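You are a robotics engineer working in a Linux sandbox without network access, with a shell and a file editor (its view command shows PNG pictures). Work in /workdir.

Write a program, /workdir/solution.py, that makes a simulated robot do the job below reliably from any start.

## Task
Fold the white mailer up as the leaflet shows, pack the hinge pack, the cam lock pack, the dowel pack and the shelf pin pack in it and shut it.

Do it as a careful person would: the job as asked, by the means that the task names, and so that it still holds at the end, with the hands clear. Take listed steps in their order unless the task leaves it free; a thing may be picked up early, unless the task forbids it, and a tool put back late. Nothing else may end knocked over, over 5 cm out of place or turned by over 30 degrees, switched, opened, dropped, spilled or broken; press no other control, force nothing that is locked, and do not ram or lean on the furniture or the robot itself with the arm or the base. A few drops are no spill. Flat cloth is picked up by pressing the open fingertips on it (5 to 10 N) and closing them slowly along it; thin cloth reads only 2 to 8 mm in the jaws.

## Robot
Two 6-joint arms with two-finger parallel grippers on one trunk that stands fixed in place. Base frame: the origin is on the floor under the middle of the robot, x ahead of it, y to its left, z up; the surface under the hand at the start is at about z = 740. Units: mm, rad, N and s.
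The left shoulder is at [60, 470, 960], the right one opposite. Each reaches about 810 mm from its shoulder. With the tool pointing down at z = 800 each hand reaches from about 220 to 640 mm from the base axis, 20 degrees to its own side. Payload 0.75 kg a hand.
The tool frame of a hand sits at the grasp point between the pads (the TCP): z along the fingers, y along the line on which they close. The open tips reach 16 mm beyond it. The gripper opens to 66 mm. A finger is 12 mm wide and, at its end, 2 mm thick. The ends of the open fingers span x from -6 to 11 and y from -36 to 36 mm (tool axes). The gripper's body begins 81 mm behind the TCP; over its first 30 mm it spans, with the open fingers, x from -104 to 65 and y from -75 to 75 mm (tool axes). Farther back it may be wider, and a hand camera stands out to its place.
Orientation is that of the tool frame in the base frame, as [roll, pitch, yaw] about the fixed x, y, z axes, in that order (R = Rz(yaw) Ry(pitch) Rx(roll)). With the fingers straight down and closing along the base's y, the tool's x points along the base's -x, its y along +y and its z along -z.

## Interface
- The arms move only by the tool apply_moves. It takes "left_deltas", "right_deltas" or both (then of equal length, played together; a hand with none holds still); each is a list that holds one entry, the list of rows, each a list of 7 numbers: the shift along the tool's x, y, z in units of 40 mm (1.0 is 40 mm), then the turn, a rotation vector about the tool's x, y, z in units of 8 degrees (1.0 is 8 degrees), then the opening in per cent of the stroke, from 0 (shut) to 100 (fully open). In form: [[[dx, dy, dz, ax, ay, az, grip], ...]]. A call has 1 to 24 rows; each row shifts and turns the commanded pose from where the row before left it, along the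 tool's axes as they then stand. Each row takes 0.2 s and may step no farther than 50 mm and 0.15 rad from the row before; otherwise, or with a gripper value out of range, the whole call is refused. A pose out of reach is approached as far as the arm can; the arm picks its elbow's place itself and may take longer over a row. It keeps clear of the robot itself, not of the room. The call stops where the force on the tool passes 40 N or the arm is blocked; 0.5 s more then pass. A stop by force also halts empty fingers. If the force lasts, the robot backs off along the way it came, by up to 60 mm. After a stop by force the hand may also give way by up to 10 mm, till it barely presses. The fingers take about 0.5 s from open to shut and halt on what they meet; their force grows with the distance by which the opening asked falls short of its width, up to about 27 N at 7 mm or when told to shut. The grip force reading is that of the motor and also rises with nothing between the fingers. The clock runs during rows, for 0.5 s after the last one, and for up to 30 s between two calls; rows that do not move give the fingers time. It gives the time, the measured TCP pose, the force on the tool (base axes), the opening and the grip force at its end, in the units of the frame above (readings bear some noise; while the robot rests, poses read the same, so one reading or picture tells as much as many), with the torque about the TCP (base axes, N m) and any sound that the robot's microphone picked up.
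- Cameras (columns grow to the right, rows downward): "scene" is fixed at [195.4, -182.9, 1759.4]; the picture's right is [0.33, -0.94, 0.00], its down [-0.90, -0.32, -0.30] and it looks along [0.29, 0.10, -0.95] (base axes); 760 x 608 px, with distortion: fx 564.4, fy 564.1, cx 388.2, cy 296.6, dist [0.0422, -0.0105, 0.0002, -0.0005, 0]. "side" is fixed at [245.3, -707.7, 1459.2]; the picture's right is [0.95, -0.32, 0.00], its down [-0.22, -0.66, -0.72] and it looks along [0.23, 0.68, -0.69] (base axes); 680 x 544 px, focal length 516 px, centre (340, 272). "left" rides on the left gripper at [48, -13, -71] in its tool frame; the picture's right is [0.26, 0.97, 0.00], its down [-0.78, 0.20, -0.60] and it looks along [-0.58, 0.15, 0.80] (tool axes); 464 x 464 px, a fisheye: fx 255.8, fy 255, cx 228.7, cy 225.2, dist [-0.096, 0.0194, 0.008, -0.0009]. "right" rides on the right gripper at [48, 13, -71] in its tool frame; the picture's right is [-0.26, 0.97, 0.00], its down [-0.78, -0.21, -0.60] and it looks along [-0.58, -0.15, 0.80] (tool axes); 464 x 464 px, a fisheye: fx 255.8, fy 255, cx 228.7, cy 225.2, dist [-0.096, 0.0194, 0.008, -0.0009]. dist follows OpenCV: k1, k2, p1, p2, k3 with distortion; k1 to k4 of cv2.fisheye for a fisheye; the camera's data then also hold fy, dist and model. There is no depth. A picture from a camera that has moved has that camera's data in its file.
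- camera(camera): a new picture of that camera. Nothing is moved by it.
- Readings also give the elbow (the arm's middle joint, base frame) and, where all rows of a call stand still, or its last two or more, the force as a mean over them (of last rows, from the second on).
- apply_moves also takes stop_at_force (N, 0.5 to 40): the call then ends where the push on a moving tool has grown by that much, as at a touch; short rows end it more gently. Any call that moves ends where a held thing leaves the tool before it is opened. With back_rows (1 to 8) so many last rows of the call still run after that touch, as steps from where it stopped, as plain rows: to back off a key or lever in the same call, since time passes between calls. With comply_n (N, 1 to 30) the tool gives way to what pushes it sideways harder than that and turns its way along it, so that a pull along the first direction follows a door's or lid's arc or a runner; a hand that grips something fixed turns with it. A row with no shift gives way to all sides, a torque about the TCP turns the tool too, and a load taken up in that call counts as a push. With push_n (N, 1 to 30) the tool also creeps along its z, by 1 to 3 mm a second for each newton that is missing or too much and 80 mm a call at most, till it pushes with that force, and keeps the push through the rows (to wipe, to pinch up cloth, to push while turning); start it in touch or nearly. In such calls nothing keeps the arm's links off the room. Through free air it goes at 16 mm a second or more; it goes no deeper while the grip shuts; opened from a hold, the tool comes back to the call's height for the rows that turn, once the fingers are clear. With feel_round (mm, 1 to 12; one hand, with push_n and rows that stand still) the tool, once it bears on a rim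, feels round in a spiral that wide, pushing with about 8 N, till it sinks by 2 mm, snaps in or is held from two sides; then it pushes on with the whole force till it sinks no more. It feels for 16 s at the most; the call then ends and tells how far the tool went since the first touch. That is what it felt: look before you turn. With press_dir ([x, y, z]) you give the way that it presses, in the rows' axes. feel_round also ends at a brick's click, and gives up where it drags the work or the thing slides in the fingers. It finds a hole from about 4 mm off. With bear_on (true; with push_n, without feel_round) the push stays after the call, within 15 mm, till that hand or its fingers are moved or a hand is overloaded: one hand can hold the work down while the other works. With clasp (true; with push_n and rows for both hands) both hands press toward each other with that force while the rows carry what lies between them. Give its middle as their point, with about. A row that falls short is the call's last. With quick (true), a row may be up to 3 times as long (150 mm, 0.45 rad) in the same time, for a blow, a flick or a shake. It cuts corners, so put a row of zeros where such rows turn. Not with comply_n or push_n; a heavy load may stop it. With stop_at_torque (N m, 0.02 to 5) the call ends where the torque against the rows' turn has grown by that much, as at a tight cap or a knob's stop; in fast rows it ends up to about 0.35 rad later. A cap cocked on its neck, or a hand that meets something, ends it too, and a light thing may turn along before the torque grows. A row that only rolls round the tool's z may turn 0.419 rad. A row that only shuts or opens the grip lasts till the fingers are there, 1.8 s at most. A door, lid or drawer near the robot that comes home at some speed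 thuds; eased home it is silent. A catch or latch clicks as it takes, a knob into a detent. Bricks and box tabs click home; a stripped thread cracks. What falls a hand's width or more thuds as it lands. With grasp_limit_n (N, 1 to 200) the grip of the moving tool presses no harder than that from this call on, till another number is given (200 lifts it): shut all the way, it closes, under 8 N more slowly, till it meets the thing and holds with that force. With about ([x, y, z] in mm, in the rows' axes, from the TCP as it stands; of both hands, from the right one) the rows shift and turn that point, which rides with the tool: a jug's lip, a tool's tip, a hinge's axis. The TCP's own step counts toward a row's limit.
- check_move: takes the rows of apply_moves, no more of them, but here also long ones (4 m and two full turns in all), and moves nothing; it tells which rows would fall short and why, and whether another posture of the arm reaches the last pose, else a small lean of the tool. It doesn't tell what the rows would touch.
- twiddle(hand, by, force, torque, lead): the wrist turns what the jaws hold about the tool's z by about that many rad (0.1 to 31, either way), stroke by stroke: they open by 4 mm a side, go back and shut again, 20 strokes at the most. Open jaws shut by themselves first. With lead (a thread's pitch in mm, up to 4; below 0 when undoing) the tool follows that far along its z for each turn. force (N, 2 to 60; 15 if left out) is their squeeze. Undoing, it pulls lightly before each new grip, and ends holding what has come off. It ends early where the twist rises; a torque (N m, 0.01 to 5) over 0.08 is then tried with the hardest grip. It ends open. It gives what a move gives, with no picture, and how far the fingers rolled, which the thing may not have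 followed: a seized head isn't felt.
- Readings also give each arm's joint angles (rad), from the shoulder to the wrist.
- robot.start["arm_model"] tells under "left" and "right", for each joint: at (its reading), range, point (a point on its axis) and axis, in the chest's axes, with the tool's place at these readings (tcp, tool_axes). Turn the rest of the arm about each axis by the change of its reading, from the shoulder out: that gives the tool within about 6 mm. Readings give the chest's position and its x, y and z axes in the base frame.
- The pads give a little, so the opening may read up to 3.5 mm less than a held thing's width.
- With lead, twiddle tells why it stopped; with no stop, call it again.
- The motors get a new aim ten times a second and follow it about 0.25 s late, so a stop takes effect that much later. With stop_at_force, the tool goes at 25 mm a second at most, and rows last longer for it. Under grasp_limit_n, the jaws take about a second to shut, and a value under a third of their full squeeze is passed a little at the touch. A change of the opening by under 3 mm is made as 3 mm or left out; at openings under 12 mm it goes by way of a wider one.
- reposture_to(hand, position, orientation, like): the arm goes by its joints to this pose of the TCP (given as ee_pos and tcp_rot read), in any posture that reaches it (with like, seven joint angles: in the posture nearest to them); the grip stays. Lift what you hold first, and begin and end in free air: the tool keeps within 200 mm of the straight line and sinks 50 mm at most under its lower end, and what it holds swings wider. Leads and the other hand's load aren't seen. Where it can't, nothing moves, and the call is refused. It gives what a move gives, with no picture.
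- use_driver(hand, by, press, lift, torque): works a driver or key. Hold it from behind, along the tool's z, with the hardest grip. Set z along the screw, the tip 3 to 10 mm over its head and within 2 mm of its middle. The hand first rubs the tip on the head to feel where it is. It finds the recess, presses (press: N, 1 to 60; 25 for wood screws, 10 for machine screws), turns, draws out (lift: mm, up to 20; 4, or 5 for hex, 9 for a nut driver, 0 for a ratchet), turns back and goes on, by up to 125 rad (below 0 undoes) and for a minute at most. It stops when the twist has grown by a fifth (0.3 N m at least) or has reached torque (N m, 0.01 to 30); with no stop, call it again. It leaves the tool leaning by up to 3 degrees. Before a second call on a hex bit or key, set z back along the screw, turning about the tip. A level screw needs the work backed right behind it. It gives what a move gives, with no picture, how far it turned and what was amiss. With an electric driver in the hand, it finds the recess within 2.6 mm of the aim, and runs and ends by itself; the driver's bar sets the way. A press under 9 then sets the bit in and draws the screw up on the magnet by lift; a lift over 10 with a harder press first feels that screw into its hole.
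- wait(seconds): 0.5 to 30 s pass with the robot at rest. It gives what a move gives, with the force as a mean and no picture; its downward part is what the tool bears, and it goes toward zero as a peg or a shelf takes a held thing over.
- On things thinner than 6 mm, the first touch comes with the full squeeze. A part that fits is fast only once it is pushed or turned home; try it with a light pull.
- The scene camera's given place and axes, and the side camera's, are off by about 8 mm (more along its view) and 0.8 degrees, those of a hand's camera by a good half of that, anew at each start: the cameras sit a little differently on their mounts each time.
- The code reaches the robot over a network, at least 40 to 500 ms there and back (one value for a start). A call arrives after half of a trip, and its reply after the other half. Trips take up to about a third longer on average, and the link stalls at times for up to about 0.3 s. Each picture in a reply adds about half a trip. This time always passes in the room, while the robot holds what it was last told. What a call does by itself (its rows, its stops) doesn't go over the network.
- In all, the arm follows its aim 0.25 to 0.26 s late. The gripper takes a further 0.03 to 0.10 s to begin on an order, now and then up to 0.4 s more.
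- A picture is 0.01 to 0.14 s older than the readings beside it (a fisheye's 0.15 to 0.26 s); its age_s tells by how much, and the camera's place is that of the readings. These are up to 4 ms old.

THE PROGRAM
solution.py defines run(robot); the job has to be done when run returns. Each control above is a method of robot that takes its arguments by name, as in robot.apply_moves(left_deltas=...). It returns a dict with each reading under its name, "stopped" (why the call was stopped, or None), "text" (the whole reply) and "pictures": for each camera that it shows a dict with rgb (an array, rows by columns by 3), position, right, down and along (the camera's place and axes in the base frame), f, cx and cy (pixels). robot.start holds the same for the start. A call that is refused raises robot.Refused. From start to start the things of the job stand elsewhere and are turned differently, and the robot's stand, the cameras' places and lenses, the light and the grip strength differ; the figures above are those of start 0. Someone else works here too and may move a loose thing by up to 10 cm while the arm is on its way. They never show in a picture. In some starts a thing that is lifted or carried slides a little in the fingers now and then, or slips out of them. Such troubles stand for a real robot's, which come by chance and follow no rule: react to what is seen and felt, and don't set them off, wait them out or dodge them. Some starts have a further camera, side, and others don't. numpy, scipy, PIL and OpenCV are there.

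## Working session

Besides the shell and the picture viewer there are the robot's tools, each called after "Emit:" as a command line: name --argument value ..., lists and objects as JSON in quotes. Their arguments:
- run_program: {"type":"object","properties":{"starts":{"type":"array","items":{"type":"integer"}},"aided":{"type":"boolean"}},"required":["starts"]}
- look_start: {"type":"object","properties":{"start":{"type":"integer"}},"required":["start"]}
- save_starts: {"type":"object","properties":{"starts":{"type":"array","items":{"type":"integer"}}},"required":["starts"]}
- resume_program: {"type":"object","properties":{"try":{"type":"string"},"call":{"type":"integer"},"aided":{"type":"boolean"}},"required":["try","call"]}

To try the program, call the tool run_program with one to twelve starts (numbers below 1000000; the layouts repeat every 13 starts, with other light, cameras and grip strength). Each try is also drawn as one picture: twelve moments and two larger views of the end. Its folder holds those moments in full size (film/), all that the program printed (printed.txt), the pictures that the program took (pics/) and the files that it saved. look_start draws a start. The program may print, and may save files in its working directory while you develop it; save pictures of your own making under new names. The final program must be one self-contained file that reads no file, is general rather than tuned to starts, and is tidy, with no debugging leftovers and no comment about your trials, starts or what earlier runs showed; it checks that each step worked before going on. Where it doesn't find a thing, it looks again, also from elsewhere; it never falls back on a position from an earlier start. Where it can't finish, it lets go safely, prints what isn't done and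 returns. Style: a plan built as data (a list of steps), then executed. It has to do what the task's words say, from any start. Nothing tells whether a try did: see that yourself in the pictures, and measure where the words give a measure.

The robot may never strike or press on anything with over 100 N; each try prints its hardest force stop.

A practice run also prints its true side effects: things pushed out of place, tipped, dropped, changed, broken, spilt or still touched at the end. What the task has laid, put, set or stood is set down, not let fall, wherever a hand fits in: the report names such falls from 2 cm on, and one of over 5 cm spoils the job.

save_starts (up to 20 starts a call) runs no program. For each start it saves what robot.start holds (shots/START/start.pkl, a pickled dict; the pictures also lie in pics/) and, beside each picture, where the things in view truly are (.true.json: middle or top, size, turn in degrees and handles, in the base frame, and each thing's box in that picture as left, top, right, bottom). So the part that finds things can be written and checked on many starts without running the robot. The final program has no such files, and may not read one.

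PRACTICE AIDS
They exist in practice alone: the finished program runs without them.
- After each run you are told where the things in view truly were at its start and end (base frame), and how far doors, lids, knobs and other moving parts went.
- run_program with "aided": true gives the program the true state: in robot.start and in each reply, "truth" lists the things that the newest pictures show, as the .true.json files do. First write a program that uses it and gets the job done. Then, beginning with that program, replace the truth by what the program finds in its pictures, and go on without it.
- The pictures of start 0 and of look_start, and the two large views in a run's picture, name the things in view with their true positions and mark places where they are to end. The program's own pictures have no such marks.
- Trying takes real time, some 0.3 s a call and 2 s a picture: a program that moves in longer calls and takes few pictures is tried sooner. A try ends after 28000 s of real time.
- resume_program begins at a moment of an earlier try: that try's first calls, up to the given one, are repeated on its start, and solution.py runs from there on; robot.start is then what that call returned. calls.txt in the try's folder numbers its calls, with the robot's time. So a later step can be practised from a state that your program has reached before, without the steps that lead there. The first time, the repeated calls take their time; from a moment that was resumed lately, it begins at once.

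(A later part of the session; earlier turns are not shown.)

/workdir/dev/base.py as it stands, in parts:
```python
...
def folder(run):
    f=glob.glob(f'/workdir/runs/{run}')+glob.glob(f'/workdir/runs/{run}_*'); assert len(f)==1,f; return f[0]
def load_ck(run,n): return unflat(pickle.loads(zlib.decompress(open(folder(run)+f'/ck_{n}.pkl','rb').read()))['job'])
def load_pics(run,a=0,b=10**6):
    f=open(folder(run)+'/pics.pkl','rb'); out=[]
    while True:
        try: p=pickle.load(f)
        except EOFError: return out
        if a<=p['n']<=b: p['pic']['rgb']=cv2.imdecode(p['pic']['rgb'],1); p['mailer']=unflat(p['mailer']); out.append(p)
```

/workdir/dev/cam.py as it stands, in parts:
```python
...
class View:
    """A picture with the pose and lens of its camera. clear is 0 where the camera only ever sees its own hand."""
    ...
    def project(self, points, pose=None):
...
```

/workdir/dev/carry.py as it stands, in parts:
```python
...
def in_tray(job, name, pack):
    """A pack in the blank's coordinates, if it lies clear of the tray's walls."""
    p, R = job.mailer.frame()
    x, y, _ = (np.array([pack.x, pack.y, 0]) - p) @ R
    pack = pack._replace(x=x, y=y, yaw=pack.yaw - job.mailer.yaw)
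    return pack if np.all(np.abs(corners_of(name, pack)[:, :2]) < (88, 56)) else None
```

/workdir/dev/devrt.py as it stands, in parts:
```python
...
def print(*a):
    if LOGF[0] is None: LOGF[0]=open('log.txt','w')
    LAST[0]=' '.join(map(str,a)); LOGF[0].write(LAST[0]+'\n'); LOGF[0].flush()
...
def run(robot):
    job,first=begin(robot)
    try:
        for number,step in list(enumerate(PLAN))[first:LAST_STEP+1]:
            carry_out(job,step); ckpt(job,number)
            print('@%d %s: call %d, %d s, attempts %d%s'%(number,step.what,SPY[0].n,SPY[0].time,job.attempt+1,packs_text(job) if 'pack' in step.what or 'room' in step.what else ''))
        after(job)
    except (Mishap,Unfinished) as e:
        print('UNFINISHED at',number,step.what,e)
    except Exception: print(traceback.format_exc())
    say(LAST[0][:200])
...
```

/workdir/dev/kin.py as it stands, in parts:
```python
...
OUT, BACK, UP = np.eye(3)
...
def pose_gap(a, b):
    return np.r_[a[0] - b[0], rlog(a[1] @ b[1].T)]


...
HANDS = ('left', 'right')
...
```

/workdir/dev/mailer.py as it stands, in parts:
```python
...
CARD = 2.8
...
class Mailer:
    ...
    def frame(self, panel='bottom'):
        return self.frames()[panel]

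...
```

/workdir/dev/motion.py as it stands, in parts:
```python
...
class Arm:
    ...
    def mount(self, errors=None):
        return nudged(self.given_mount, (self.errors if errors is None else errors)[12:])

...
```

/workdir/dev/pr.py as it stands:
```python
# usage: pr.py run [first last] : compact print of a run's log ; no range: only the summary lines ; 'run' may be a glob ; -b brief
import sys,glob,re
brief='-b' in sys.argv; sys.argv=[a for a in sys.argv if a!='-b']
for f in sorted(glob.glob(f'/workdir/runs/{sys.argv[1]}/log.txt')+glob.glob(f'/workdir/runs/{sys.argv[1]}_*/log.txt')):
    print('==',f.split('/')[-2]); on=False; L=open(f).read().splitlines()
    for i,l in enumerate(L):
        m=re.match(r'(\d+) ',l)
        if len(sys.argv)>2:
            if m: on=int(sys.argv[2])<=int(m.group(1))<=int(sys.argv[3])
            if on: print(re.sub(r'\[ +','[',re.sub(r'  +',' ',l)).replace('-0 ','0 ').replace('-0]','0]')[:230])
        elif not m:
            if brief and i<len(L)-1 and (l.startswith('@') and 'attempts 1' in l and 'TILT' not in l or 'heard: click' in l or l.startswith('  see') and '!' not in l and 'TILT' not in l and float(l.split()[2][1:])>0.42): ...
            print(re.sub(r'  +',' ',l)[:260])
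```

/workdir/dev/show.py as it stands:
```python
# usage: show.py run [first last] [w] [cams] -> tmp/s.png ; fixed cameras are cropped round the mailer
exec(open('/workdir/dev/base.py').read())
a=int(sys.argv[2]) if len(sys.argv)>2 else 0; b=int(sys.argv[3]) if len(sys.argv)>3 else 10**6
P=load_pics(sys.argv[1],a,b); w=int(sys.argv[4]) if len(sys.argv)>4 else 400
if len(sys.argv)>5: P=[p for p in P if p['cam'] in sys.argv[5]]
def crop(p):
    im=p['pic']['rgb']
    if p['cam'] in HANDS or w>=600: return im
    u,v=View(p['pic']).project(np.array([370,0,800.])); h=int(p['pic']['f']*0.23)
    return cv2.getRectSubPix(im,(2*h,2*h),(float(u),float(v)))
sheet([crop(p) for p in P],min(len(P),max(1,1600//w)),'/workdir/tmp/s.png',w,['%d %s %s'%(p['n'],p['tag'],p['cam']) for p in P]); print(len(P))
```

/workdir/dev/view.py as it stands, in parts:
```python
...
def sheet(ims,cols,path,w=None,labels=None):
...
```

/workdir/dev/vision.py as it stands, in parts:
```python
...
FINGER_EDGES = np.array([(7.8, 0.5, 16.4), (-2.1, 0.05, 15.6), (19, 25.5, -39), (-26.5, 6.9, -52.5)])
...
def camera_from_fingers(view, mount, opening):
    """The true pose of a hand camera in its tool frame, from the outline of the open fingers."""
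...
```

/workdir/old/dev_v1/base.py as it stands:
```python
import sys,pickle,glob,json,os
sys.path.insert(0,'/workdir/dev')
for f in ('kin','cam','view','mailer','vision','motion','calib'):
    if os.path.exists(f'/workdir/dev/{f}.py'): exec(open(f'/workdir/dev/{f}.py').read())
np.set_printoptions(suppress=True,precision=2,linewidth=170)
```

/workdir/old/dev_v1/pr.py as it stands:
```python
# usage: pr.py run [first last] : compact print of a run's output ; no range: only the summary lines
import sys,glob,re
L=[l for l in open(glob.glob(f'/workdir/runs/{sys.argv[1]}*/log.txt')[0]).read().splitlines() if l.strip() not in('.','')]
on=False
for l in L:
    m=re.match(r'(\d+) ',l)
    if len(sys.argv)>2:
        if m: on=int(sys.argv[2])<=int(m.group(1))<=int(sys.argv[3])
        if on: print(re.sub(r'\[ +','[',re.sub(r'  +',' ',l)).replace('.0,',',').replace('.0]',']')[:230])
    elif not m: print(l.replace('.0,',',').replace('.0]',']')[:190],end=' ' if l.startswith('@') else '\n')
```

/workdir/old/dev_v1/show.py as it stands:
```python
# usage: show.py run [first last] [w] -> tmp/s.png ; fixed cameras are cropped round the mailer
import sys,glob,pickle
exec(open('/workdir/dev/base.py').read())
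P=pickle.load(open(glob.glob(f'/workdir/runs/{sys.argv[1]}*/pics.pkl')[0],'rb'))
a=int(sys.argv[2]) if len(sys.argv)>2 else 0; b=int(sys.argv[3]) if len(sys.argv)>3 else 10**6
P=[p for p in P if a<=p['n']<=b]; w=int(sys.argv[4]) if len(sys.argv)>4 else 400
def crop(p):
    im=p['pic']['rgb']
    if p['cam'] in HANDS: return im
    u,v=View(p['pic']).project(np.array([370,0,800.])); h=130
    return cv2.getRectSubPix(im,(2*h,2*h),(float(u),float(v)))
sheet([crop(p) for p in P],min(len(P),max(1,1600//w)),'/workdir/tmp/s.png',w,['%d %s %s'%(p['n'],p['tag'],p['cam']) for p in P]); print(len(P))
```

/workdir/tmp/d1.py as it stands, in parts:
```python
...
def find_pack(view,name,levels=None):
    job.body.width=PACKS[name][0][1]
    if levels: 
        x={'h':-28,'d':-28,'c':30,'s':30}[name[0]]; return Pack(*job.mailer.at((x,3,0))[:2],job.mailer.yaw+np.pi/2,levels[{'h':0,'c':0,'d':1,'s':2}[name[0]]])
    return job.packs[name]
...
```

```bash
cd /workdir; python3 dev/pr.py 066 -b
```

```text
== 066_start0
 [45] ['stopped in row 4 (left hand): the held thing left the tool; the commanded pose is now the measured one']
Trouble while trying to make room: carry: stopped in row 4 (left hand): the held thing left the tool; the commanded pose is now the measured one.
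Trouble while trying to make room: the hinge pack could not be picked up.
@2 make room: call 109, 174 s, attempts 3 h:(583 361 15 s0.67)T[583 363 751] c:(459 337 -59 s0.99)T[459 340 749] d:(385 -405 -13 s0.75)T[ 385 -405 749] s:(558 -359 -21 s1.02)T[ 560 -359 748]
 see 161 c0.58 M(346 -6 -106) off(0 -1 0.2) front=86 lfe=-18/-18 rfe=0/-10!
 see 188 c0.55 M(347 -3 -105) off(-0 -1 0.3) back=82 lid=10 rfe=0/-10!
 see 198 c0.56 M(369 2 -90) off(-1 -1 0.1) lid=9 rfe=0/-10!
 see 216 c0.55 M(370 1 -90) off(0 -0 0.2) front=80 back=75 lid=8 lfe=83/81 lbe=82 rfe=0/-10!
 see 265 c0.56 M(371 -5 -90) off(-0 -1 0.4) front=88 back=88 lid=8 lfe=85/90 lbe=84 lo=89/90 lt=99/90! li=79
Trouble while trying to roll the left side wall: the tabs did not click.
 see 300 c0.57 M(368 -10 -89) off(0 -1 -0.2) front=90 back=90 lid=7 lfe=90/90 lbe=92 lo=89/90 lt=98/89! li=80
Trouble while trying to roll the left side wall: the tabs did not click.
 see 335 c0.59 M(365 -13 -89) off(-0 -1 0.1) front=91 back=90 lid=7 lfe=90/90 lbe=90 lo=89/90 lt=98/88! li=80
Trouble while trying to roll the left side wall: the tabs did not click.
 see 370 c0.60 M(361 -15 -89) off(0 -1 0.2) front=91 back=90 lid=8 lfe=90/90 lbe=92 lo=89/90 lt=98/87! li=80
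UNFINISHED at 8 roll the left side wall it did not work in 4 attempts
== 066_start1
 see 115 c0.54 M(352 -8 -107) off(-3 -3 -0.3) front=85 lfe=-16/-16 rfe=0/-9!
 see 142 c0.51 M(353 -5 -106) off(-3 -3 -0.3) back=81 lid=11 rfe=0/-9!
 see 152 c0.51 M(369 2 -90) off(-4 -3 -0.6) lid=9 rfe=0/-9!
 see 170 c0.52 M(369 2 -90) off(-4 -2 -0.6) front=80 back=75 lid=9 lfe=81/80 lbe=80 rfe=0/-9!
 [192] ['stopped in row 15 (left hand): the force on the tool passed its limit at 40 N (the readings are from after the stop); the commanded pose is now the measured one']
Trouble while trying to roll the left side wall: under the side flap: stopped in row 15 (left hand): the force on the tool passed its limit at 40 N (the readings are from after the stop); the commanded pose is now the measured one.
 [212] ['stopped in row 15 (left hand): the force on the tool passed its limit at 40 N (the readings are from after the stop); the commanded pose is now the measured one']
Trouble while trying to roll the left side wall: under the side flap: stopped in row 15 (left hand): the force on the tool passed its limit at 40 N (the readings are from after the stop); the commanded pose is now the measured one.
 [232] ['stopped in row 14 (left hand): the force on the tool passed its limit at 40 N (the readings are from after the stop); the commanded pose is now the measured one']
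Trouble while trying to roll the left side wall: under the side flap: stopped in row 14 (left hand): the force on the tool passed its limit at 40 N (the readings are from after the stop); the commanded pose is now the measured one.
 see 279 c0.48 M(357 8 -90) off(-3 -2 -0.3) front=88 back=89 lid=6 lfe=79/90! lbe=86 lo=90/90 lt=93/90 li=84/89
@8 roll the left side wall: call 279, 727 s, attempts 4
 see 308 c0.50 M(358 10 -92) off(-4 -2 -0.6) front=90 back=89 lid=8 lfe=80/90! rfe=90/90 rbe=85 ro=88/90 rt=83/91! ri=91/89
 see 322 c0.49 M(358 10 -92) off(-4 -2 -0.6) lid=8 lfe=80/90! rt=83/91!
 see 336 c0.50 M(358 10 -92) off(-4 -2 -0.6) lid=8 lfe=80/90! rt=83/91!
 see 350 c0.48 M(358 10 -92) off(-4 -2 -0.6) lid=8 lfe=81/90! rt=83/91!
 see 364 c0.43 M(359 11 -92) off(-3 -1 -0.7) lid=7 lfe=81/90! rt=83/91!
 see 380 c0.50 M(358 10 -92) off(-4 -2 -0.9) lid=8 lfe=81/90! lw=1/-1 rt=83/90!
 see 396 c0.49 M(358 10 -92) off(-3 -2 -0.4) lid=9 lfe=81/90! lw=2/-0
 see 412 c0.48 M(357 10 -93) off(-3 -2 -0.6) lid=7 lfe=81/90! lw=2/-1
 see 428 c0.45 M(356 9 -93) off(-4 -3 -0.7) lid=-3 lfe=81/90! lw=104/102
@14 fold the left wing: call 428, 1206 s, attempts 4
 see 444 c0.47 M(358 10 -93) off(-4 -2 -0.7) lid=-0 flap=55 lfe=81/90!
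 see 460 c0.46 M(361 10 -93) off(-3 -3 -0.9) lid=-3 lfe=81/90! rw=94/91
 see 480 c0.50 M(389 2 -96) off(-4 -3 -0.6) lid=49 flap=52/50 lfe=81/90!
 see 495 c0.48 M(419 -7 -99) off(-4 -3 -0.5) lid=50 flap=52/50 lfe=81/90!
 see 510 c0.48 M(446 -18 -101) off(-3 -4 -0.5) lid=50 flap=52/51 lfe=82/90!
 see 524 c0.22 M(447 -22 -100) off(-33 3 2.3) lid=69 flap=98/50! lfe=82/90!
 see 528 c0.55 M(477 -28 -102) off(-3 -3 -0.4) lid=52 flap=55/50 lfe=82/90!
 see 532 c0.49 M(476 -28 -102) off(-4 -3 -0.4) lid=51 flap=51/50 lfe=81/90!
UNFINISHED at 17 tuck the lid in it did not work in 4 attempts
== 066_start10
 see 228 c0.58 M(371 -1 -88) off(0 2 0.3) front=88 back=88 lid=6 lfe=84/90 lbe=87 lo=89/90 lt=98/90! li=81/90!
 see 257 c0.55 M(373 0 -87) off(1 1 -0.3) front=91 back=89 lid=7 lt=98/89! li=81/90! rfe=88/90 rbe=90/90 ro=89/90 rt=90/90 ri=89/90
 see 271 c0.54 M(373 1 -87) off(1 2 -0.3) lid=7 lt=98/89! li=81/90!
 see 285 c0.54 M(373 0 -87) off(1 1 -0.3) lid=7 lt=98/89! li=81/90!
 see 310 c0.08 M(359 -26 -92) off(-3 229 -10.2) lid=84/6! lt=98/89!
Traceback (most recent call last):
 File "solution.py", line 1850, in run
 carry_out(job,step); ckpt(job,number)
 ~~~~~~~~~^^^^^^^^^^
 File "solution.py", line 1742, in carry_out
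 if check(job, *wanted):
 ~~~~~^^^^^^^^^^^^^^
 File "solution.py", line 1696, in stowed
 seen = [pack and in_tray(job, name, pack) for pack in (find_pack(view, name, levels) for view in job.observe())]
 ~~~~~~~~~~~^^
 File "solution.py", line 1831, in observe
 SPY[0].all={}; SPY[0].tag='see'; r=_observe(job,hopes); SPY[0].tag=''; return r
 ~~~~~~~~^^^^^^^^^^^
 File "solution.py", line 1100, in observe
 mailer, clarity = follow_mailer(views, self.mailer, hopes, reach, degrees)
 ~~~~~~~~~~~~~^^^^^^^^^^^^^^^^^^^^^^^^^^^^^^^^^^^^^^^^^^^
 File "solution.py", line 1824, in follow_mailer
 t=time.process_time(); M,c=_follow(views,before,hopes,*a); T=SPY[0].all; m=T.get('white mailer'); s=''
 ~~~~~~~^^^^^^^^^^^^^^^^^^^^^^^
 File "solution.py", line 603, in follow_mailer
 starts = [expected, before, places[0].folded(before.folds)] + [scan(mailer, 1.5) for mailer in places]
 ~~~~^^^^^^^^^^^^^
 File "solution.py", line 599, in scan
 mailer = max([mailer] + tries, key=lambda shape: merit(shape, blur))
 File "solution.py", line 599, in <lambda>
 mailer = max([mailer] + tries, key=lambda shape: merit(shape, blur))
 ~~~~~^^^^^^^^^^^^^
 File "solution.py", line 593, in merit
 return match(pictures, mailer, blur)[0] - 3 * surprise
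 ~~~~~^^^^^^^^^^^^^^^^^^^^^^^^
 File "solution.py", line 529, in match
 total, count = total + weights @ (edges.strength(uv, normals, FLUTED[seen], blur) - par), count + weights.sum()
 ~~~~~~~~~~~~~~^^^^^^^^^^^^^^^^^^^^^^^^^^^^^^^^^
 File "solution.py", line 492, in strength
 x, y, (xx, xy, yy, flutes) = normals[..., 0], normals[..., 1], np.moveaxis(pixels_at(self.images[blur], uv), -1, 0)
 ~~~~~~~~~^^^^^^^^^^^^^^^^^^^^^^^
 File "solution.py", line 202, in pixels_at
 flat = uv.reshape(-1, uv.shape[-2], 2).astype(np.float32)
 ~~~~~~~~~~^^^^^^^^^^^^^^^^^^^^^
ValueError: cannot reshape array of size 0 into shape (0,2)

== 066_start3
 see 307 c0.07 M(401 -18 -87) off(-131 256 61.3) TILT8 lid=73/20!
Traceback (most recent call last):
 File "solution.py", line 1850, in run
 carry_out(job,step); ckpt(job,number)
 ~~~~~~~~~^^^^^^^^^^
 File "solution.py", line 1742, in carry_out
 if check(job, *wanted):
 ~~~~~^^^^^^^^^^^^^^
 File "solution.py", line 1696, in stowed
 seen = [pack and in_tray(job, name, pack) for pack in (find_pack(view, name, levels) for view in job.observe())]
 ~~~~~~~~~~~^^
 File "solution.py", line 1831, in observe
 SPY[0].all={}; SPY[0].tag='see'; r=_observe(job,hopes); SPY[0].tag=''; return r
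 ~~~~~~~~^^^^^^^^^^^
 File "solution.py", line 1100, in observe
 mailer, clarity = follow_mailer(views, self.mailer, hopes, reach, degrees)
 ~~~~~~~~~~~~~^^^^^^^^^^^^^^^^^^^^^^^^^^^^^^^^^^^^^^^^^^^
 File "solution.py", line 1824, in follow_mailer
 t=time.process_time(); M,c=_follow(views,before,hopes,*a); T=SPY[0].all; m=T.get('white mailer'); s=''
 ~~~~~~~^^^^^^^^^^^^^^^^^^^^^^^
 File "solution.py", line 603, in follow_mailer
 starts = [expected, before, places[0].folded(before.folds)] + [scan(mailer, 1.5) for mailer in places]
 ~~~~^^^^^^^^^^^^^
 File "solution.py", line 599, in scan
 mailer = max([mailer] + tries, key=lambda shape: merit(shape, blur))
 File "solution.py", line 599, in <lambda>
 mailer = max([mailer] + tries, key=lambda shape: merit(shape, blur))
 ~~~~~^^^^^^^^^^^^^
 File "solution.py", line 593, in merit
 return match(pictures, mailer, blur)[0] - 3 * surprise
 ~~~~~^^^^^^^^^^^^^^^^^^^^^^^^
 File "solution.py", line 529, in match
 total, count = total + weights @ (edges.strength(uv, normals, FLUTED[seen], blur) - par), count + weights.sum()
 ~~~~~~~~~~~~~~^^^^^^^^^^^^^^^^^^^^^^^^^^^^^^^^^
 File "solution.py", line 492, in strength
 x, y, (xx, xy, yy, flutes) = normals[..., 0], normals[..., 1], np.moveaxis(pixels_at(self.images[blur], uv), -1, 0)
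 ~~~~~~~~~^^^^^^^^^^^^^^^^^^^^^^^
 File "solution.py", line 202, in pixels_at
 flat = uv.reshape(-1, uv.shape[-2], 2).astype(np.float32)
 ~~~~~~~~~~^^^^^^^^^^^^^^^^^^^^^
ValueError: cannot reshape array of size 0 into shape (0,2)

== 066_start5
 see 223 c0.55 M(372 1 -89) off(-4 2 0.1) front=88 back=87 lid=9 lfe=86/90 lbe=83 lo=89/90 lt=96/91 li=81/89!
 see 252 c0.53 M(373 2 -88) off(-4 2 0.7) front=90 back=89 lid=8 li=81/89! rfe=90/90 rbe=75 ro=89/90 rt=92/90 ri=87
 see 266 c0.53 M(373 2 -88) off(-4 3 0.8) lid=8 li=81/89!
 see 280 c0.50 M(373 2 -88) off(-4 3 0.8) lid=8 li=81/89!
 see 306 c0.09 M(390 -11 -87) off(26 244 -1.4) lid=80/6!
Traceback (most recent call last):
 File "solution.py", line 1850, in run
 carry_out(job,step); ckpt(job,number)
 ~~~~~~~~~^^^^^^^^^^
 File "solution.py", line 1742, in carry_out
 if check(job, *wanted):
 ~~~~~^^^^^^^^^^^^^^
 File "solution.py", line 1696, in stowed
 seen = [pack and in_tray(job, name, pack) for pack in (find_pack(view, name, levels) for view in job.observe())]
 ~~~~~~~~~~~^^
 File "solution.py", line 1831, in observe
 SPY[0].all={}; SPY[0].tag='see'; r=_observe(job,hopes); SPY[0].tag=''; return r
 ~~~~~~~~^^^^^^^^^^^
 File "solution.py", line 1100, in observe
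 mailer, clarity = follow_mailer(views, self.mailer, hopes, reach, degrees)
 ~~~~~~~~~~~~~^^^^^^^^^^^^^^^^^^^^^^^^^^^^^^^^^^^^^^^^^^^
 File "solution.py", line 1824, in follow_mailer
 t=time.process_time(); M,c=_follow(views,before,hopes,*a); T=SPY[0].all; m=T.get('white mailer'); s=''
 ~~~~~~~^^^^^^^^^^^^^^^^^^^^^^^
 File "solution.py", line 603, in follow_mailer
 starts = [expected, before, places[0].folded(before.folds)] + [scan(mailer, 1.5) for mailer in places]
 ~~~~^^^^^^^^^^^^^
 File "solution.py", line 599, in scan
 mailer = max([mailer] + tries, key=lambda shape: merit(shape, blur))
 File "solution.py", line 599, in <lambda>
 mailer = max([mailer] + tries, key=lambda shape: merit(shape, blur))
 ~~~~~^^^^^^^^^^^^^
 File "solution.py", line 593, in merit
 return match(pictures, mailer, blur)[0] - 3 * surprise
 ~~~~~^^^^^^^^^^^^^^^^^^^^^^^^
 File "solution.py", line 529, in match
 total, count = total + weights @ (edges.strength(uv, normals, FLUTED[seen], blur) - par), count + weights.sum()
 ~~~~~~~~~~~~~~^^^^^^^^^^^^^^^^^^^^^^^^^^^^^^^^^
 File "solution.py", line 492, in strength
 x, y, (xx, xy, yy, flutes) = normals[..., 0], normals[..., 1], np.moveaxis(pixels_at(self.images[blur], uv), -1, 0)
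 ~~~~~~~~~^^^^^^^^^^^^^^^^^^^^^^^
 File "solution.py", line 202, in pixels_at
 flat = uv.reshape(-1, uv.shape[-2], 2).astype(np.float32)
 ~~~~~~~~~~^^^^^^^^^^^^^^^^^^^^^
ValueError: cannot reshape array of size 0 into shape (0,2)

== 066_start6
 see 115 c0.60 M(355 -8 -105) off(1 -2 -0.2) front=85 lfe=-17/-16 rfe=0/-7!
 see 142 c0.61 M(356 -3 -104) off(1 -1 -0.3) back=82 lid=10 rfe=0/-7!
 see 152 c0.64 M(372 1 -90) off(2 -2 0.5) lid=9 rfe=0/-7!
 see 170 c0.56 M(372 1 -90) off(1 -2 -0.5) front=78 back=76 lid=8 lfe=82/81 lbe=77 rfe=0/-7!
 see 222 c0.62 M(371 3 -89) off(1 -2 -0.3) front=88 back=88 lid=7 lfe=87/90 lbe=90 lo=89/90 lt=79/90! li=89/89
Trouble while trying to roll the left side wall: the tabs did not click.
@8 roll the left side wall: call 257, 752 s, attempts 2
UNFINISHED at 17 tuck the lid in it did not work in 4 attempts
== 066_start7
 see 305 c0.04 M(394 17 -92) off(-40 284 41.9) lid=82/20!
Traceback (most recent call last):
 File "solution.py", line 1850, in run
 carry_out(job,step); ckpt(job,number)
 ~~~~~~~~~^^^^^^^^^^
 File "solution.py", line 1742, in carry_out
 if check(job, *wanted):
 ~~~~~^^^^^^^^^^^^^^
 File "solution.py", line 1696, in stowed
 seen = [pack and in_tray(job, name, pack) for pack in (find_pack(view, name, levels) for view in job.observe())]
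 ~~~~~~~~~~~^^
 File "solution.py", line 1831, in observe
 SPY[0].all={}; SPY[0].tag='see'; r=_observe(job,hopes); SPY[0].tag=''; return r
 ~~~~~~~~^^^^^^^^^^^
 File "solution.py", line 1100, in observe
 mailer, clarity = follow_mailer(views, self.mailer, hopes, reach, degrees)
 ~~~~~~~~~~~~~^^^^^^^^^^^^^^^^^^^^^^^^^^^^^^^^^^^^^^^^^^^
 File "solution.py", line 1824, in follow_mailer
 t=time.process_time(); M,c=_follow(views,before,hopes,*a); T=SPY[0].all; m=T.get('white mailer'); s=''
 ~~~~~~~^^^^^^^^^^^^^^^^^^^^^^^
 File "solution.py", line 603, in follow_mailer
 starts = [expected, before, places[0].folded(before.folds)] + [scan(mailer, 1.5) for mailer in places]
 ~~~~^^^^^^^^^^^^^
 File "solution.py", line 599, in scan
 mailer = max([mailer] + tries, key=lambda shape: merit(shape, blur))
 File "solution.py", line 599, in <lambda>
 mailer = max([mailer] + tries, key=lambda shape: merit(shape, blur))
 ~~~~~^^^^^^^^^^^^^
 File "solution.py", line 593, in merit
 return match(pictures, mailer, blur)[0] - 3 * surprise
 ~~~~~^^^^^^^^^^^^^^^^^^^^^^^^
 File "solution.py", line 529, in match
 total, count = total + weights @ (edges.strength(uv, normals, FLUTED[seen], blur) - par), count + weights.sum()
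 ~~~~~~~~~~~~~~^^^^^^^^^^^^^^^^^^^^^^^^^^^^^^^^^
 File "solution.py", line 492, in strength
 x, y, (xx, xy, yy, flutes) = normals[..., 0], normals[..., 1], np.moveaxis(pixels_at(self.images[blur], uv), -1, 0)
 ~~~~~~~~~^^^^^^^^^^^^^^^^^^^^^^^
 File "solution.py", line 202, in pixels_at
 flat = uv.reshape(-1, uv.shape[-2], 2).astype(np.float32)
 ~~~~~~~~~~^^^^^^^^^^^^^^^^^^^^^
ValueError: cannot reshape array of size 0 into shape (0,2)

== 066_start9
UNFINISHED at 16 fold the right wing it did not work in 4 attempts
```

```bash
cd /workdir; sed -i 's/    except Exception: print(traceback.format_exc())/    except Exception: print(" | ".join(l.strip() for l in traceback.format_exc().splitlines() if not set(l)<=set(" ~^"))[-420:])/' dev/devrt.py; python3 dev/pr.py 066_start5 281 303 | cut -c1-130;  python3 dev/pr.py 066_start1 186 194 | cut -c1-150; python3 dev/pr.py 066_start1 245 256 | cut -c1-150
```

```text
== 066_start5
294 over the pack | r [32 5 65] e[1 -1 3] F[-1 1 3] o60 M[377 -1 741] -89 t0 back=89 front=90 lt=91 lid=7 rbe=90 ri=89 ro=90 rt=90
296 grip | r [38 -1 15] e[4 -3 -4] F[-2 3 -4] o39 M[377 -1 741] -89 t0 back=89 front=90 li=89 lt=91 lid=7 rbe=90 ri=89 ro=90 rt=90
298 carry | r [32 3 24] e[2 0 2] F[4 -3 0] o39 M[364 -255 741] -86 t0 back=89 front=90 lbe=90 li=89 lo=90 lt=91 lid=7 ri=89
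299 set down | r [31 3 9] e[1 0 -1] F[0 0 2] o39 M[364 -255 741] -86 t0 back=89 front=90 lbe=90 li=89 lo=90 lt=91 lid=7 ri=89
300 let go | r [31 4 10] e[1 1 0] F[2 -1 1] o49 M[364 -255 741] -86 t0 back=89 front=90 lbe=90 li=89 lo=90 lt=91 lid=7 ri=89
302 out of the tray | r [251 -29 152] e[1 1 2] F[-2 3 -1] o49 M[364 -255 741] -86 t0 back=89 front=90 lt=91 lid=6 ri=89 ro=90 rt=9
 see 306 c0.09 M(390 -11 -87) off(26 244 -1.4) lid=80/6!
Traceback (most recent call last):
 File "solution.py", line 1850, in run
 carry_out(job,step); ckpt(job,number)
 ~~~~~~~~~^^^^^^^^^^
 File "solution.py", line 1742, in carry_out
 if check(job, *wanted):
 ~~~~~^^^^^^^^^^^^^^
 File "solution.py", line 1696, in stowed
 seen = [pack and in_tray(job, name, pack) for pack in (find_pack(view, name, levels) for view in job.observe())]
 ~~~~~~~~~~~^^
 File "solution.py", line 1831, in observe
 SPY[0].all={}; SPY[0].tag='see'; r=_observe(job,hopes); SPY[0].tag=''; return r
 ~~~~~~~~^^^^^^^^^^^
 File "solution.py", line 1100, in observe
 mailer, clarity = follow_mailer(views, self.mailer, hopes, reach, degrees)
 ~~~~~~~~~~~~~^^^^^^^^^^^^^^^^^^^^^^^^^^^^^^^^^^^^^^^^^^^
 File "solution.py", line 1824, in follow_mailer
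 t=time.process_time(); M,c=_follow(views,before,hopes,*a); T=SPY[0].all; m=T.get('white mailer'); s=''
 ~~~~~~~^^^^^^^^^^^^^^^^^^^^^^^
 File "solution.py", line 603, in follow_mailer
 starts = [expected, before, places[0].folded(before.folds)] + [scan(mailer, 1.5) for mailer in places]
 ~~~~^^^^^^^^^^^^^
 File "solution.py", line 599, in scan
 mailer = max([mailer] + tries, key=lambda shape: merit(shape, blur))
 File "solution.py", line 599, in <lambda>
 mailer = max([mailer] + tries, key=lambda shape: merit(shape, blur))
 ~~~~~^^^^^^^^^^^^^
 File "solution.py", line 593, in merit
 return match(pictures, mailer, blur)[0] - 3 * surprise
 ~~~~~^^^^^^^^^^^^^^^^^^^^^^^^
 File "solution.py", line 529, in match
 total, count = total + weights @ (edges.strength(uv, normals, FLUTED[seen], blur) - par), count + weights.sum()
 ~~~~~~~~~~~~~~^^^^^^^^^^^^^^^^^^^^^^^^^^^^^^^^^
 File "solution.py", line 492, in strength
 x, y, (xx, xy, yy, flutes) = normals[..., 0], normals[..., 1], np.moveaxis(pixels_at(self.images[blur], uv), -1, 0)
 ~~~~~~~~~^^^^^^^^^^^^^^^^^^^^^^^
 File "solution.py", line 202, in pixels_at
 flat = uv.reshape(-1, uv.shape[-2], 2).astype(np.float32)
 ~~~~~~~~~~^^^^^^^^^^^^^^^^^^^^^
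ValueError: cannot reshape array of size 0 into shape (0,2)

== 066_start1
190 pinch the front wall | r [53 -59 36] e[1 0 -1] F[0 2 5] o2 M[372 5 741] -89 t0 back=76 front=84 lfe=80 lid=8 rbe=76 rfe=80
191 lift the mailer | r [51 -53 57] e[-1 -2 0] F[5 -4 0] o2 M[372 6 752] -89 t10 back=75 front=85 lfe=80 lid=8 rbe=76 rfe=80
 [192] ['stopped in row 15 (left hand): the force on the tool passed its limit at 40 N (the readings are from after the stop); the commanded pose is n
192 under the side flap | l [-198 -23 26] e[0 0 0] F[2 2 0] o60 M[372 6 752] -89 t10 front=86 lbe=80 lfe=80 rbe=76 rfe=80
Trouble while trying to roll the left side wall: under the side flap: stopped in row 15 (left hand): the force on the tool passed its limit at 40 N (t
193 let go | l [-197 -24 28] e[1 0 2] F[3 1 3] o65 M[372 6 752] -89 t10 front=86 lbe=80 lfe=80 rbe=76 rfe=80
194 let go | r [51 -52 57] e[0 -1 0] F[-1 1 0] o26 M[371 6 742] -89 t0 back=76 front=86 lbe=80 lfe=80 lo=2 rbe=76 rfe=80
== 066_start1
250 pinch the front wall | r [53 -61 37] e[1 -1 0] F[1 1 4] o2 M[363 8 741] -89 t0 back=77 front=85 lfe=80 lid=9 rbe=76 rfe=80
251 lift the mailer | r [52 -53 57] e[0 -2 0] F[5 -3 1] o2 M[363 10 752] -89 t10 back=77 front=85 lfe=80 lid=9 rbe=76 rfe=80
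252 under the side flap | l [-195 -28 26] e[-12 10 -2] F[-15 -7 16] o59 M[363 10 753] -89 t11 front=85 lbe=80 lfe=80 rbe=76 rfe=80
253 set the mailer down | r [53 -57 37] e[1 -1 -1] F[-1 0 14] o2 M[361 8 741] -89 t0 front=91 lbe=80 lfe=80 lo=4 lt=2 rbe=76 rfe=80
254 lift the side flap | l [-76 -29 129] e[4 1 0] F[-4 -2 2] o60 M[361 8 741] -89 t0 front=90 lbe=89 lfe=89 li=6 lo=89 lt=7 rbe=76 rfe=80
256 ease off | l [-249 -28 150] e[1 2 0] F[1 4 -1] o60 M[361 8 741] -89 t0 back=76 front=91 lfe=87 lid=8 rbe=76 rfe=80
```

```bash
cd /workdir; cat > tmp/c1.py <<'E'
exec(open('/workdir/dev/base.py').read())
np.set_printoptions(precision=1)
ims=[]
for s in (0,1,3,5,6,7,9,10):
    job=load_ck('066_start%d'%s,0); P=load_pics('066_start%d'%s,0,40)
    for h in HANDS:
        a=job.body.arms[h]; e=a.errors
        p=[p for p in P if p['cam']==h]
        res=[]
        for q in p:
            v=View(q['pic']); pose,info,count=camera_from_fingers(v,a.given_mount,q['open'][h]); res.append((count,pose_gap(pose,a.given_mount)))
        print(s,h[0],'q',np.degrees(e[:6]),'base',e[6:9],'mount',e[12:15],np.degrees(e[15:]),'n',[r[0] for r in res],'sd',np.std([r[1][:3] for r in res],0))
        if s in(1,9):
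            q=p[1]; v=View(q['pic']); im=v.rgb.copy(); near,far,back,root=FINGER_EDGES
            for sg in (1,-1):
                L=np.array([back,near,far,root])+[0,q['open'][h]/2,0]; L=L*[1,sg,1]
                pts=np.vstack([np.linspace(x,y,12) for x,y in zip(L[:-1],L[1:])])
                for u in v.project(pts,a.mount()): cv2.circle(im,tuple(np.int32(u*16)),12,(255,0,0),-1,16,4)
            ims.append(im[200:])
sheet(ims,2,'/workdir/tmp/s.png',560,['1 left','1 right','9 left','9 right'])
E
python3 tmp/c1.py
```

```text
0 l q [-0.4  0.6 -0.4  1.4  0.2  4.1] base [-0.2  0.8 -0.6] mount [ 0.5  3.7 -6. ] [-0.3  0.2 -0.4] n [45, 44, 46, 45, 34, 38, 46] sd [0.  0.2 0.1]
0 r q [-0.7  0.3 -0.3  2.1  0.3  0.3] base [-0.9 -2.2 -1.6] mount [-5.1 -1.1  4.5] [0.  0.2 0.3] n [45, 42, 43, 45, 38, 39, 46] sd [0. 0. 0.]
1 l q [-0.3  0.4 -0.3  2.1  0.4  0.6] base [-1.1  0.7 -1. ] mount [-4.9  0.6 10.1] [ 0.1  0.1 -0.2] n [46, 45, 43, 46, 34, 36, 44] sd [0.1 0.1 0.1]
1 r q [-0.4  0.   0.4  0.8  0.5 -3.6] base [-1.9 -2.4 -0.2] mount [-2.   4.6  0.9] [-0.1 -0.2 -0.2] n [45, 42, 43, 46, 40, 38, 46] sd [0.  0.1 0.1]
3 l q [ 0.5  1.1 -0.3 -1.7 -0.7  1.9] base [-2.9 -2.2 -0.7] mount [-2.1 -5.5 -0.2] [-0.2 -0.4 -0.5] n [45, 45, 46, 46, 37, 44, 46] sd [0.  0.2 0.1]
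3 r q [ 0.7 -0.  -0.2 -2.2  0.9  0.3] base [ 3.5  1.5 -1.7] mount [ 2.6  3.3 -6.5] [-0.4 -0.2  0.3] n [44, 45, 46, 46, 40, 39, 44] sd [0.  0.1 0. ]
5 l q [ 0.5  0.2 -0.8 -3.4  4.9  0.8] base [ 4.1 -2.1 -1.5] mount [ 1.8  0.3 -0.6] [-0.2 -0.4  0.4] n [46, 44, 45, 45, 39, 42, 46] sd [0.  0.1 0.1]
5 r q [ 0.2  0.2  0.2  0.3 -0.8 -4.5] base [-4.6  0.1 -2.3] mount [ 1.8 -0.9 -4.6] [ 0.5 -0.4  0. ] n [45, 44, 44, 46, 40, 41, 46] sd [0.  0.  0.1]
6 l q [ 0.2 -0.3  0.5 -0.9 -1.4  2.8] base [-2.  -3.3 -1.8] mount [0.4 1.  1.8] [-0.1 -0.1  0.1] n [43, 42, 45, 43, 34, 38, 40] sd [0.1 0.2 0.1]
6 r q [ 0.9 -0.3  0.2 -3.   0.1  0. ] base [ 2.4  1.5 -1.6] mount [-3.8  2.5  0.2] [ 0.2  0.4 -0.2] n [44, 44, 45, 45, 41, 42, 46] sd [0.  0.1 0. ]
7 l q [-0.2  0.3 -0.6 -0.3  2.  -1.7] base [ 2.4  0.3 -1.6] mount [-4.2  7.3 -3.4] [-0.6 -0.3  0.1] n [45, 44, 46, 45, 35, 38, 46] sd [0.  0.1 0.1]
7 r q [ 0.   0.2 -0.4 -0.  -2.7 -4.1] base [-9.9  0.8 -1.1] mount [-6.8 -4.7  4.8] [-0.6 -0.3  0.3] n [44, 45, 44, 44, 39, 37, 44] sd [0.  0.1 0.1]
9 l q [-1.   0.4 -0.6  4.2 -1.7  5.2] base [-1.7  4.8 -1.4] mount [-2.6  0.5  9.2] [ 0.   0.4 -0.3] n [42, 44, 43, 44, 32, 37, 44] sd [0.1 0.1 0.1]
9 r q [-0.6 -0.3 -0.3  1.3  0.7 -3. ] base [ 4.6 -0.4 -2. ] mount [1.4 4.9 2.3] [-0.2 -0.3  0.1] n [42, 45, 43, 45, 29, 41, 46] sd [0.  0.1 0.1]
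10 l q [ 0.7  0.2  0.1 -3.  -0.2  0.6] base [-0.3 -2.6 -0.9] mount [ 2.1 -4.5  1.4] [-0.3  0.2 -0. ] n [45, 43, 44, 45, 40, 42, 46] sd [0.  0.1 0.1]
10 r q [ 0.4 -0.5  0.4 -1.6  0.1  3. ] base [ 1.7  3.2 -2.3] mount [-4.7  4.4  1.9] [ 0.   0.3 -0. ] n [45, 45, 44, 46, 41, 43, 46] sd [0.  0.1 0. ]
```

View /workdir/tmp/s.png

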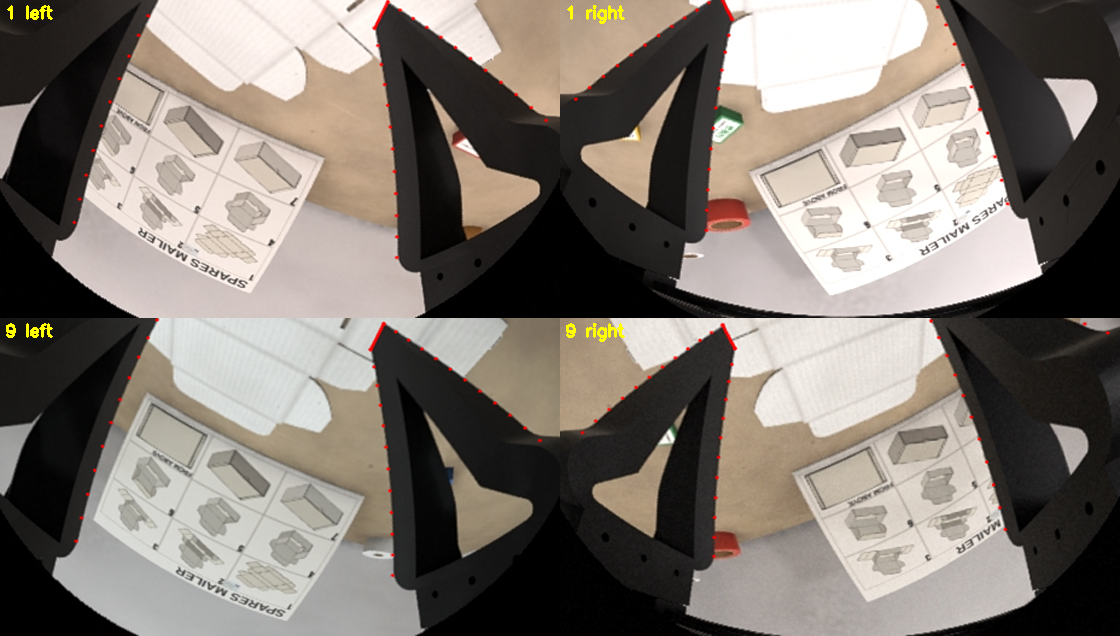

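```bash
cd /workdir; python3 dev/show.py 066_start1 195 212 620 "scene left" ; python3 dev/pr.py 066_start1 | grep "^@[12] "
```

```text
2
@1 find the packs: call 41, 66 s, attempts 1 h:(289 367 -84 s0.57)T[290 371 751] c:(454 297 85 s0.84)T[456 302 749] d:(427 -361 56 s0.84)T[ 433 -359 749] s:(504 -235 -66 s0.95)T[ 510 -232 748]
@2 make room: call 70, 124 s, attempts 1 h:(299 436 -83 s0.56)T[297 443 751] c:(457 340 84 s0.83)T[458 345 749] d:(427 -361 56 s0.85)T[ 433 -359 749] s:(538 -340 -66 s1.05)T[ 544 -337 748]
```

View /workdir/tmp/s.png

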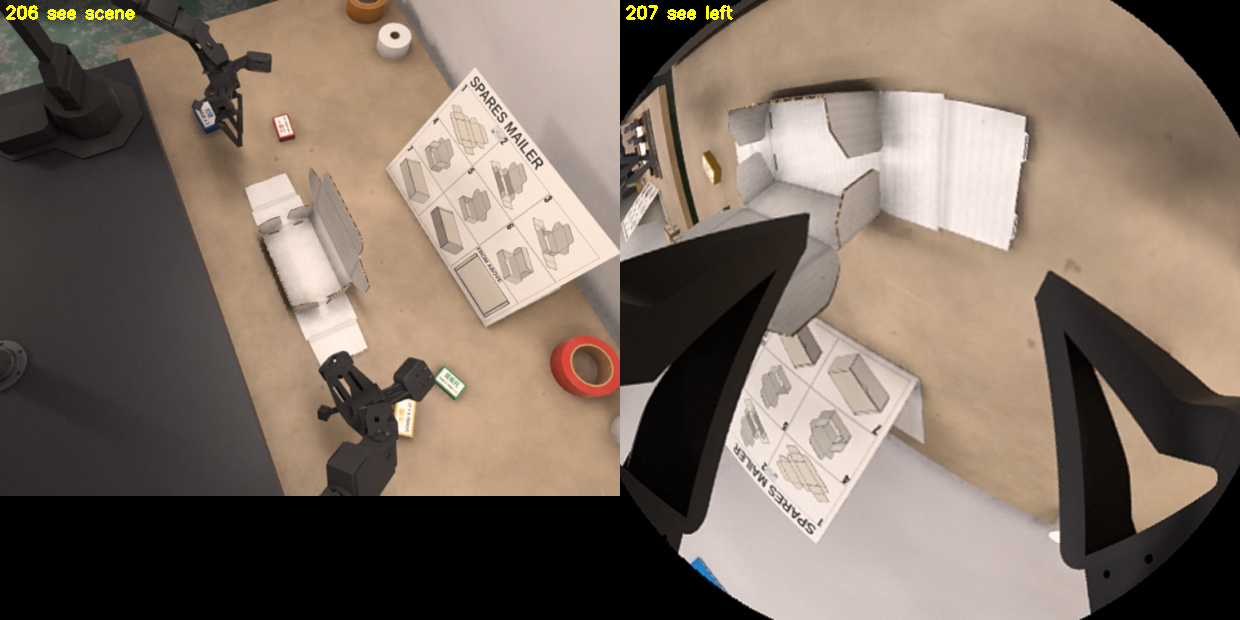

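```bash
cd /workdir; for k in "under the ear" "under the lid" "under the side flap"; do echo $k; grep -h " $k |" runs/066*/log.txt | sed 's/  */ /g; s/\[ /[/g; s/^[0-9]* [a-z ]*| //; s/ o60.*//' | tr '\n' ';'; echo; done; python3 dev/pr.py 066_start9 328 336 | cut -c1-170;  python3 dev/pr.py 066_start1 365 372 | cut -c1-170
```

```text
under the ear
l [-61 -101 26] e[-2 4 -2] F[-4 -4 2];l [-65 -95 26] e[-6 9 -3] F[-7 -5 6];l [-62 -102 28] e[-3 3 -0] F[-3 -2 3];l [-62 -106 27] e[-3 -1 -1] F[-3 -3 2];l [-60 -102 27] e[-1 2 -1] F[-3 -2 2];l [-62 -103 27] e[-3 1 -1] F[-3 -3 1];l [-62 -102 27] e[-3 2 -1] F[-3 -2 2];l [-62 -102 28] e[-3 2 -1] F[-4 -2 2];
under the lid
r [50 233 31] e[4 2 2] F[6 -4 2];r [50 234 31] e[4 3 2] F[5 -4 2];r [54 234 31] e[8 4 2] F[5 -6 3];r [49 234 28] e[3 3 -2] F[4 -6 3];r [49 235 30] e[3 4 1] F[5 -7 3];r [48 232 30] e[2 2 1] F[4 -6 2];r [51 236 31] e[5 6 2] F[7 -8 3];r [48 233 29] e[2 3 -0] F[5 -7 3];
under the side flap
l [-185 -33 26] e[-1 5 -2] F[-3 -3 3] o59 M[370 5 753] -90 t11 front=85 lbe=82 lfe=81 rbe=76 rfe=80;l [-198 -23 26] e[0 0 0] F[2 2 -0];l [-202 -29 26] e[0 0 0] F[2 2 -0] o59 M[369 7 752] -89 t11 front=85 lbe=80 lfe=80 rbe=76 rfe=80;l [-216 -28 26] e[0 0 0] F[2 3 -0];l [-195 -28 26] e[-12 10 -2] F[-15 -7 16] o59 M[363 10 753] -89 t11 front=85 lbe=80 lfe=80 rbe=76 rfe=80;r [184 -38 28] e[1 0 0] F[2 -2 2];l [-184 -35 27] e[-1 3 -1] F[-1 -2 4];r [185 -40 29] e[2 -2 1] F[2 -2 3];l [-184 -40 28] e[-1 -2 0] F[-1 -3 2];r [184 -38 27] e[-0 -0 -1] F[1 -4 2];l [-183 -36 29] e[0 2 1] F[-2 -2 2];r [184 -39 28] e[1 -1 -0] F[2 -2 2];l [-186 -38 30] e[-2 0 2] F[-3 -2 3];r [184 -38 29] e[0 -0 0] F[2 -2 2];l [-185 -38 26] e[-1 0 -2] F[-1 -2 2];r [186 -39 28] e[2 -1 -0] F[2 -3 3];l [-184 -36 28] e[-0 2 -0] F[-1 -1 3];r [185 -38 26] e[1 0 -2] F[2 -2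 2];
== 066_start9
329 pinch the front wall | l [-32 -55 39] e[3 0 2] F[-2 -2 2] o2 M[371 -4 741] -89 t0 back=90 front=91 lbe=90 lfe=90 li=91 lw=95 lo=90 lt=88 lid=8 rfe=90
330 bear down | l [-32 -55 39] e[3 0 2] F[-4 -3 17] o2 M[371 -4 741] -89 t0 back=90 front=91 lbe=90 lfe=90 li=91 lw=95 lo=90 lt=88 lid=8 rfe=90
331 behind the wing | r [125 68 127] e[2 -4 -2] F[0 1 1] o0 M[371 -4 741] -89 t0 back=90 front=91 lbe=90 lfe=90 li=91 lw=95 lo=90 lt=88 rt=90
334 bend the wing | r [55 40 129] e[4 5 3] F[2 -2 2] o0 M[371 -4 741] -89 t0 front=91 lfe=90 li=91 lo=90 lt=88 lid=8 rbe=90 rt=90 flap=50
== 066_start1
366 pinch the front wall | r [35 -57 39] e[0 -1 2] F[2 -1 2] o2 M[361 12 741] -91 t0 back=89 front=90 lfe=90 li=89 lt=90 lid=7 ri=89 ro=90 rt=90
367 bear down | r [35 -57 39] e[0 -1 2] F[2 -3 16] o2 M[361 12 741] -91 t0 back=89 front=90 lfe=90 li=89 lt=90 lid=7 ri=89 ro=90 rt=90
368 behind the wing | l [-124 75 127] e[-1 1 -1] F[0 2 2] o0 M[361 12 741] -91 t0 back=89 front=91 lbe=90 lfe=90 lt=90 lid=7 ri=89 ro=90 rt=90
371 bend the wing | l [-54 44 126] e[-4 7 0] F[-3 -4 2] o0 M[362 12 741] -91 t0 front=91 lbe=90 li=89 lt=90 lid=5 ri=89 ro=90 rt=90
```

```bash
cd /workdir; cat > tmp/c2.py <<'E'
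exec(open('/workdir/dev/base.py').read())
import re
for s in (1,3,5,6,7,9,10):
    run='066_start%d'%s; L=open(folder(run)+'/log.txt').read()
    ends=[int(m) for m in re.findall(r'(\d+) out of the tray',L)]
    job=load_ck(run,10); P=load_pics(run,ends[1],ends[1]+4); name='cam lock pack'
    levels=[CARD,CARD+22]; out=''
    for p in P:
        v=View(p['pic'],p['pose'])
        for lv in levels:
            k=find_pack(v,name,[lv])
            if k:
                q,R=job.mailer.frame(); x,y,_=(np.array([k.x,k.y,0])-q)@R
                out+=' %s l%d(%.0f %.0f %.0f s%.2f%s)'%(p['cam'][:2],lv,x,y,np.degrees(k.yaw-job.mailer.yaw)%180,k.score,'' if in_tray(job,name,k) else ' OUT')
    print(s,out)
E
python3 tmp/c2.py
```

```text
1  sc l2(31 7 92 s0.31) sc l24(38 3 91 s0.31) le l2(49 6 94 s0.41) ri l2(30 6 92 s0.49)
3  le l2(28 2 95 s0.43)
5  le l2(29 0 93 s0.40)
6  le l2(31 3 93 s0.41) ri l2(31 3 91 s0.47)
7  le l2(31 3 93 s0.43) ri l2(32 3 91 s0.43)
9  sc l2(32 4 90 s0.60) sc l24(35 -1 90 s0.58) le l2(29 5 95 s0.33) ri l2(31 5 89 s0.44)
10  sc l2(43 14 0 s0.31) sc l24(45 10 178 s0.31) le l2(32 3 92 s0.45)
```

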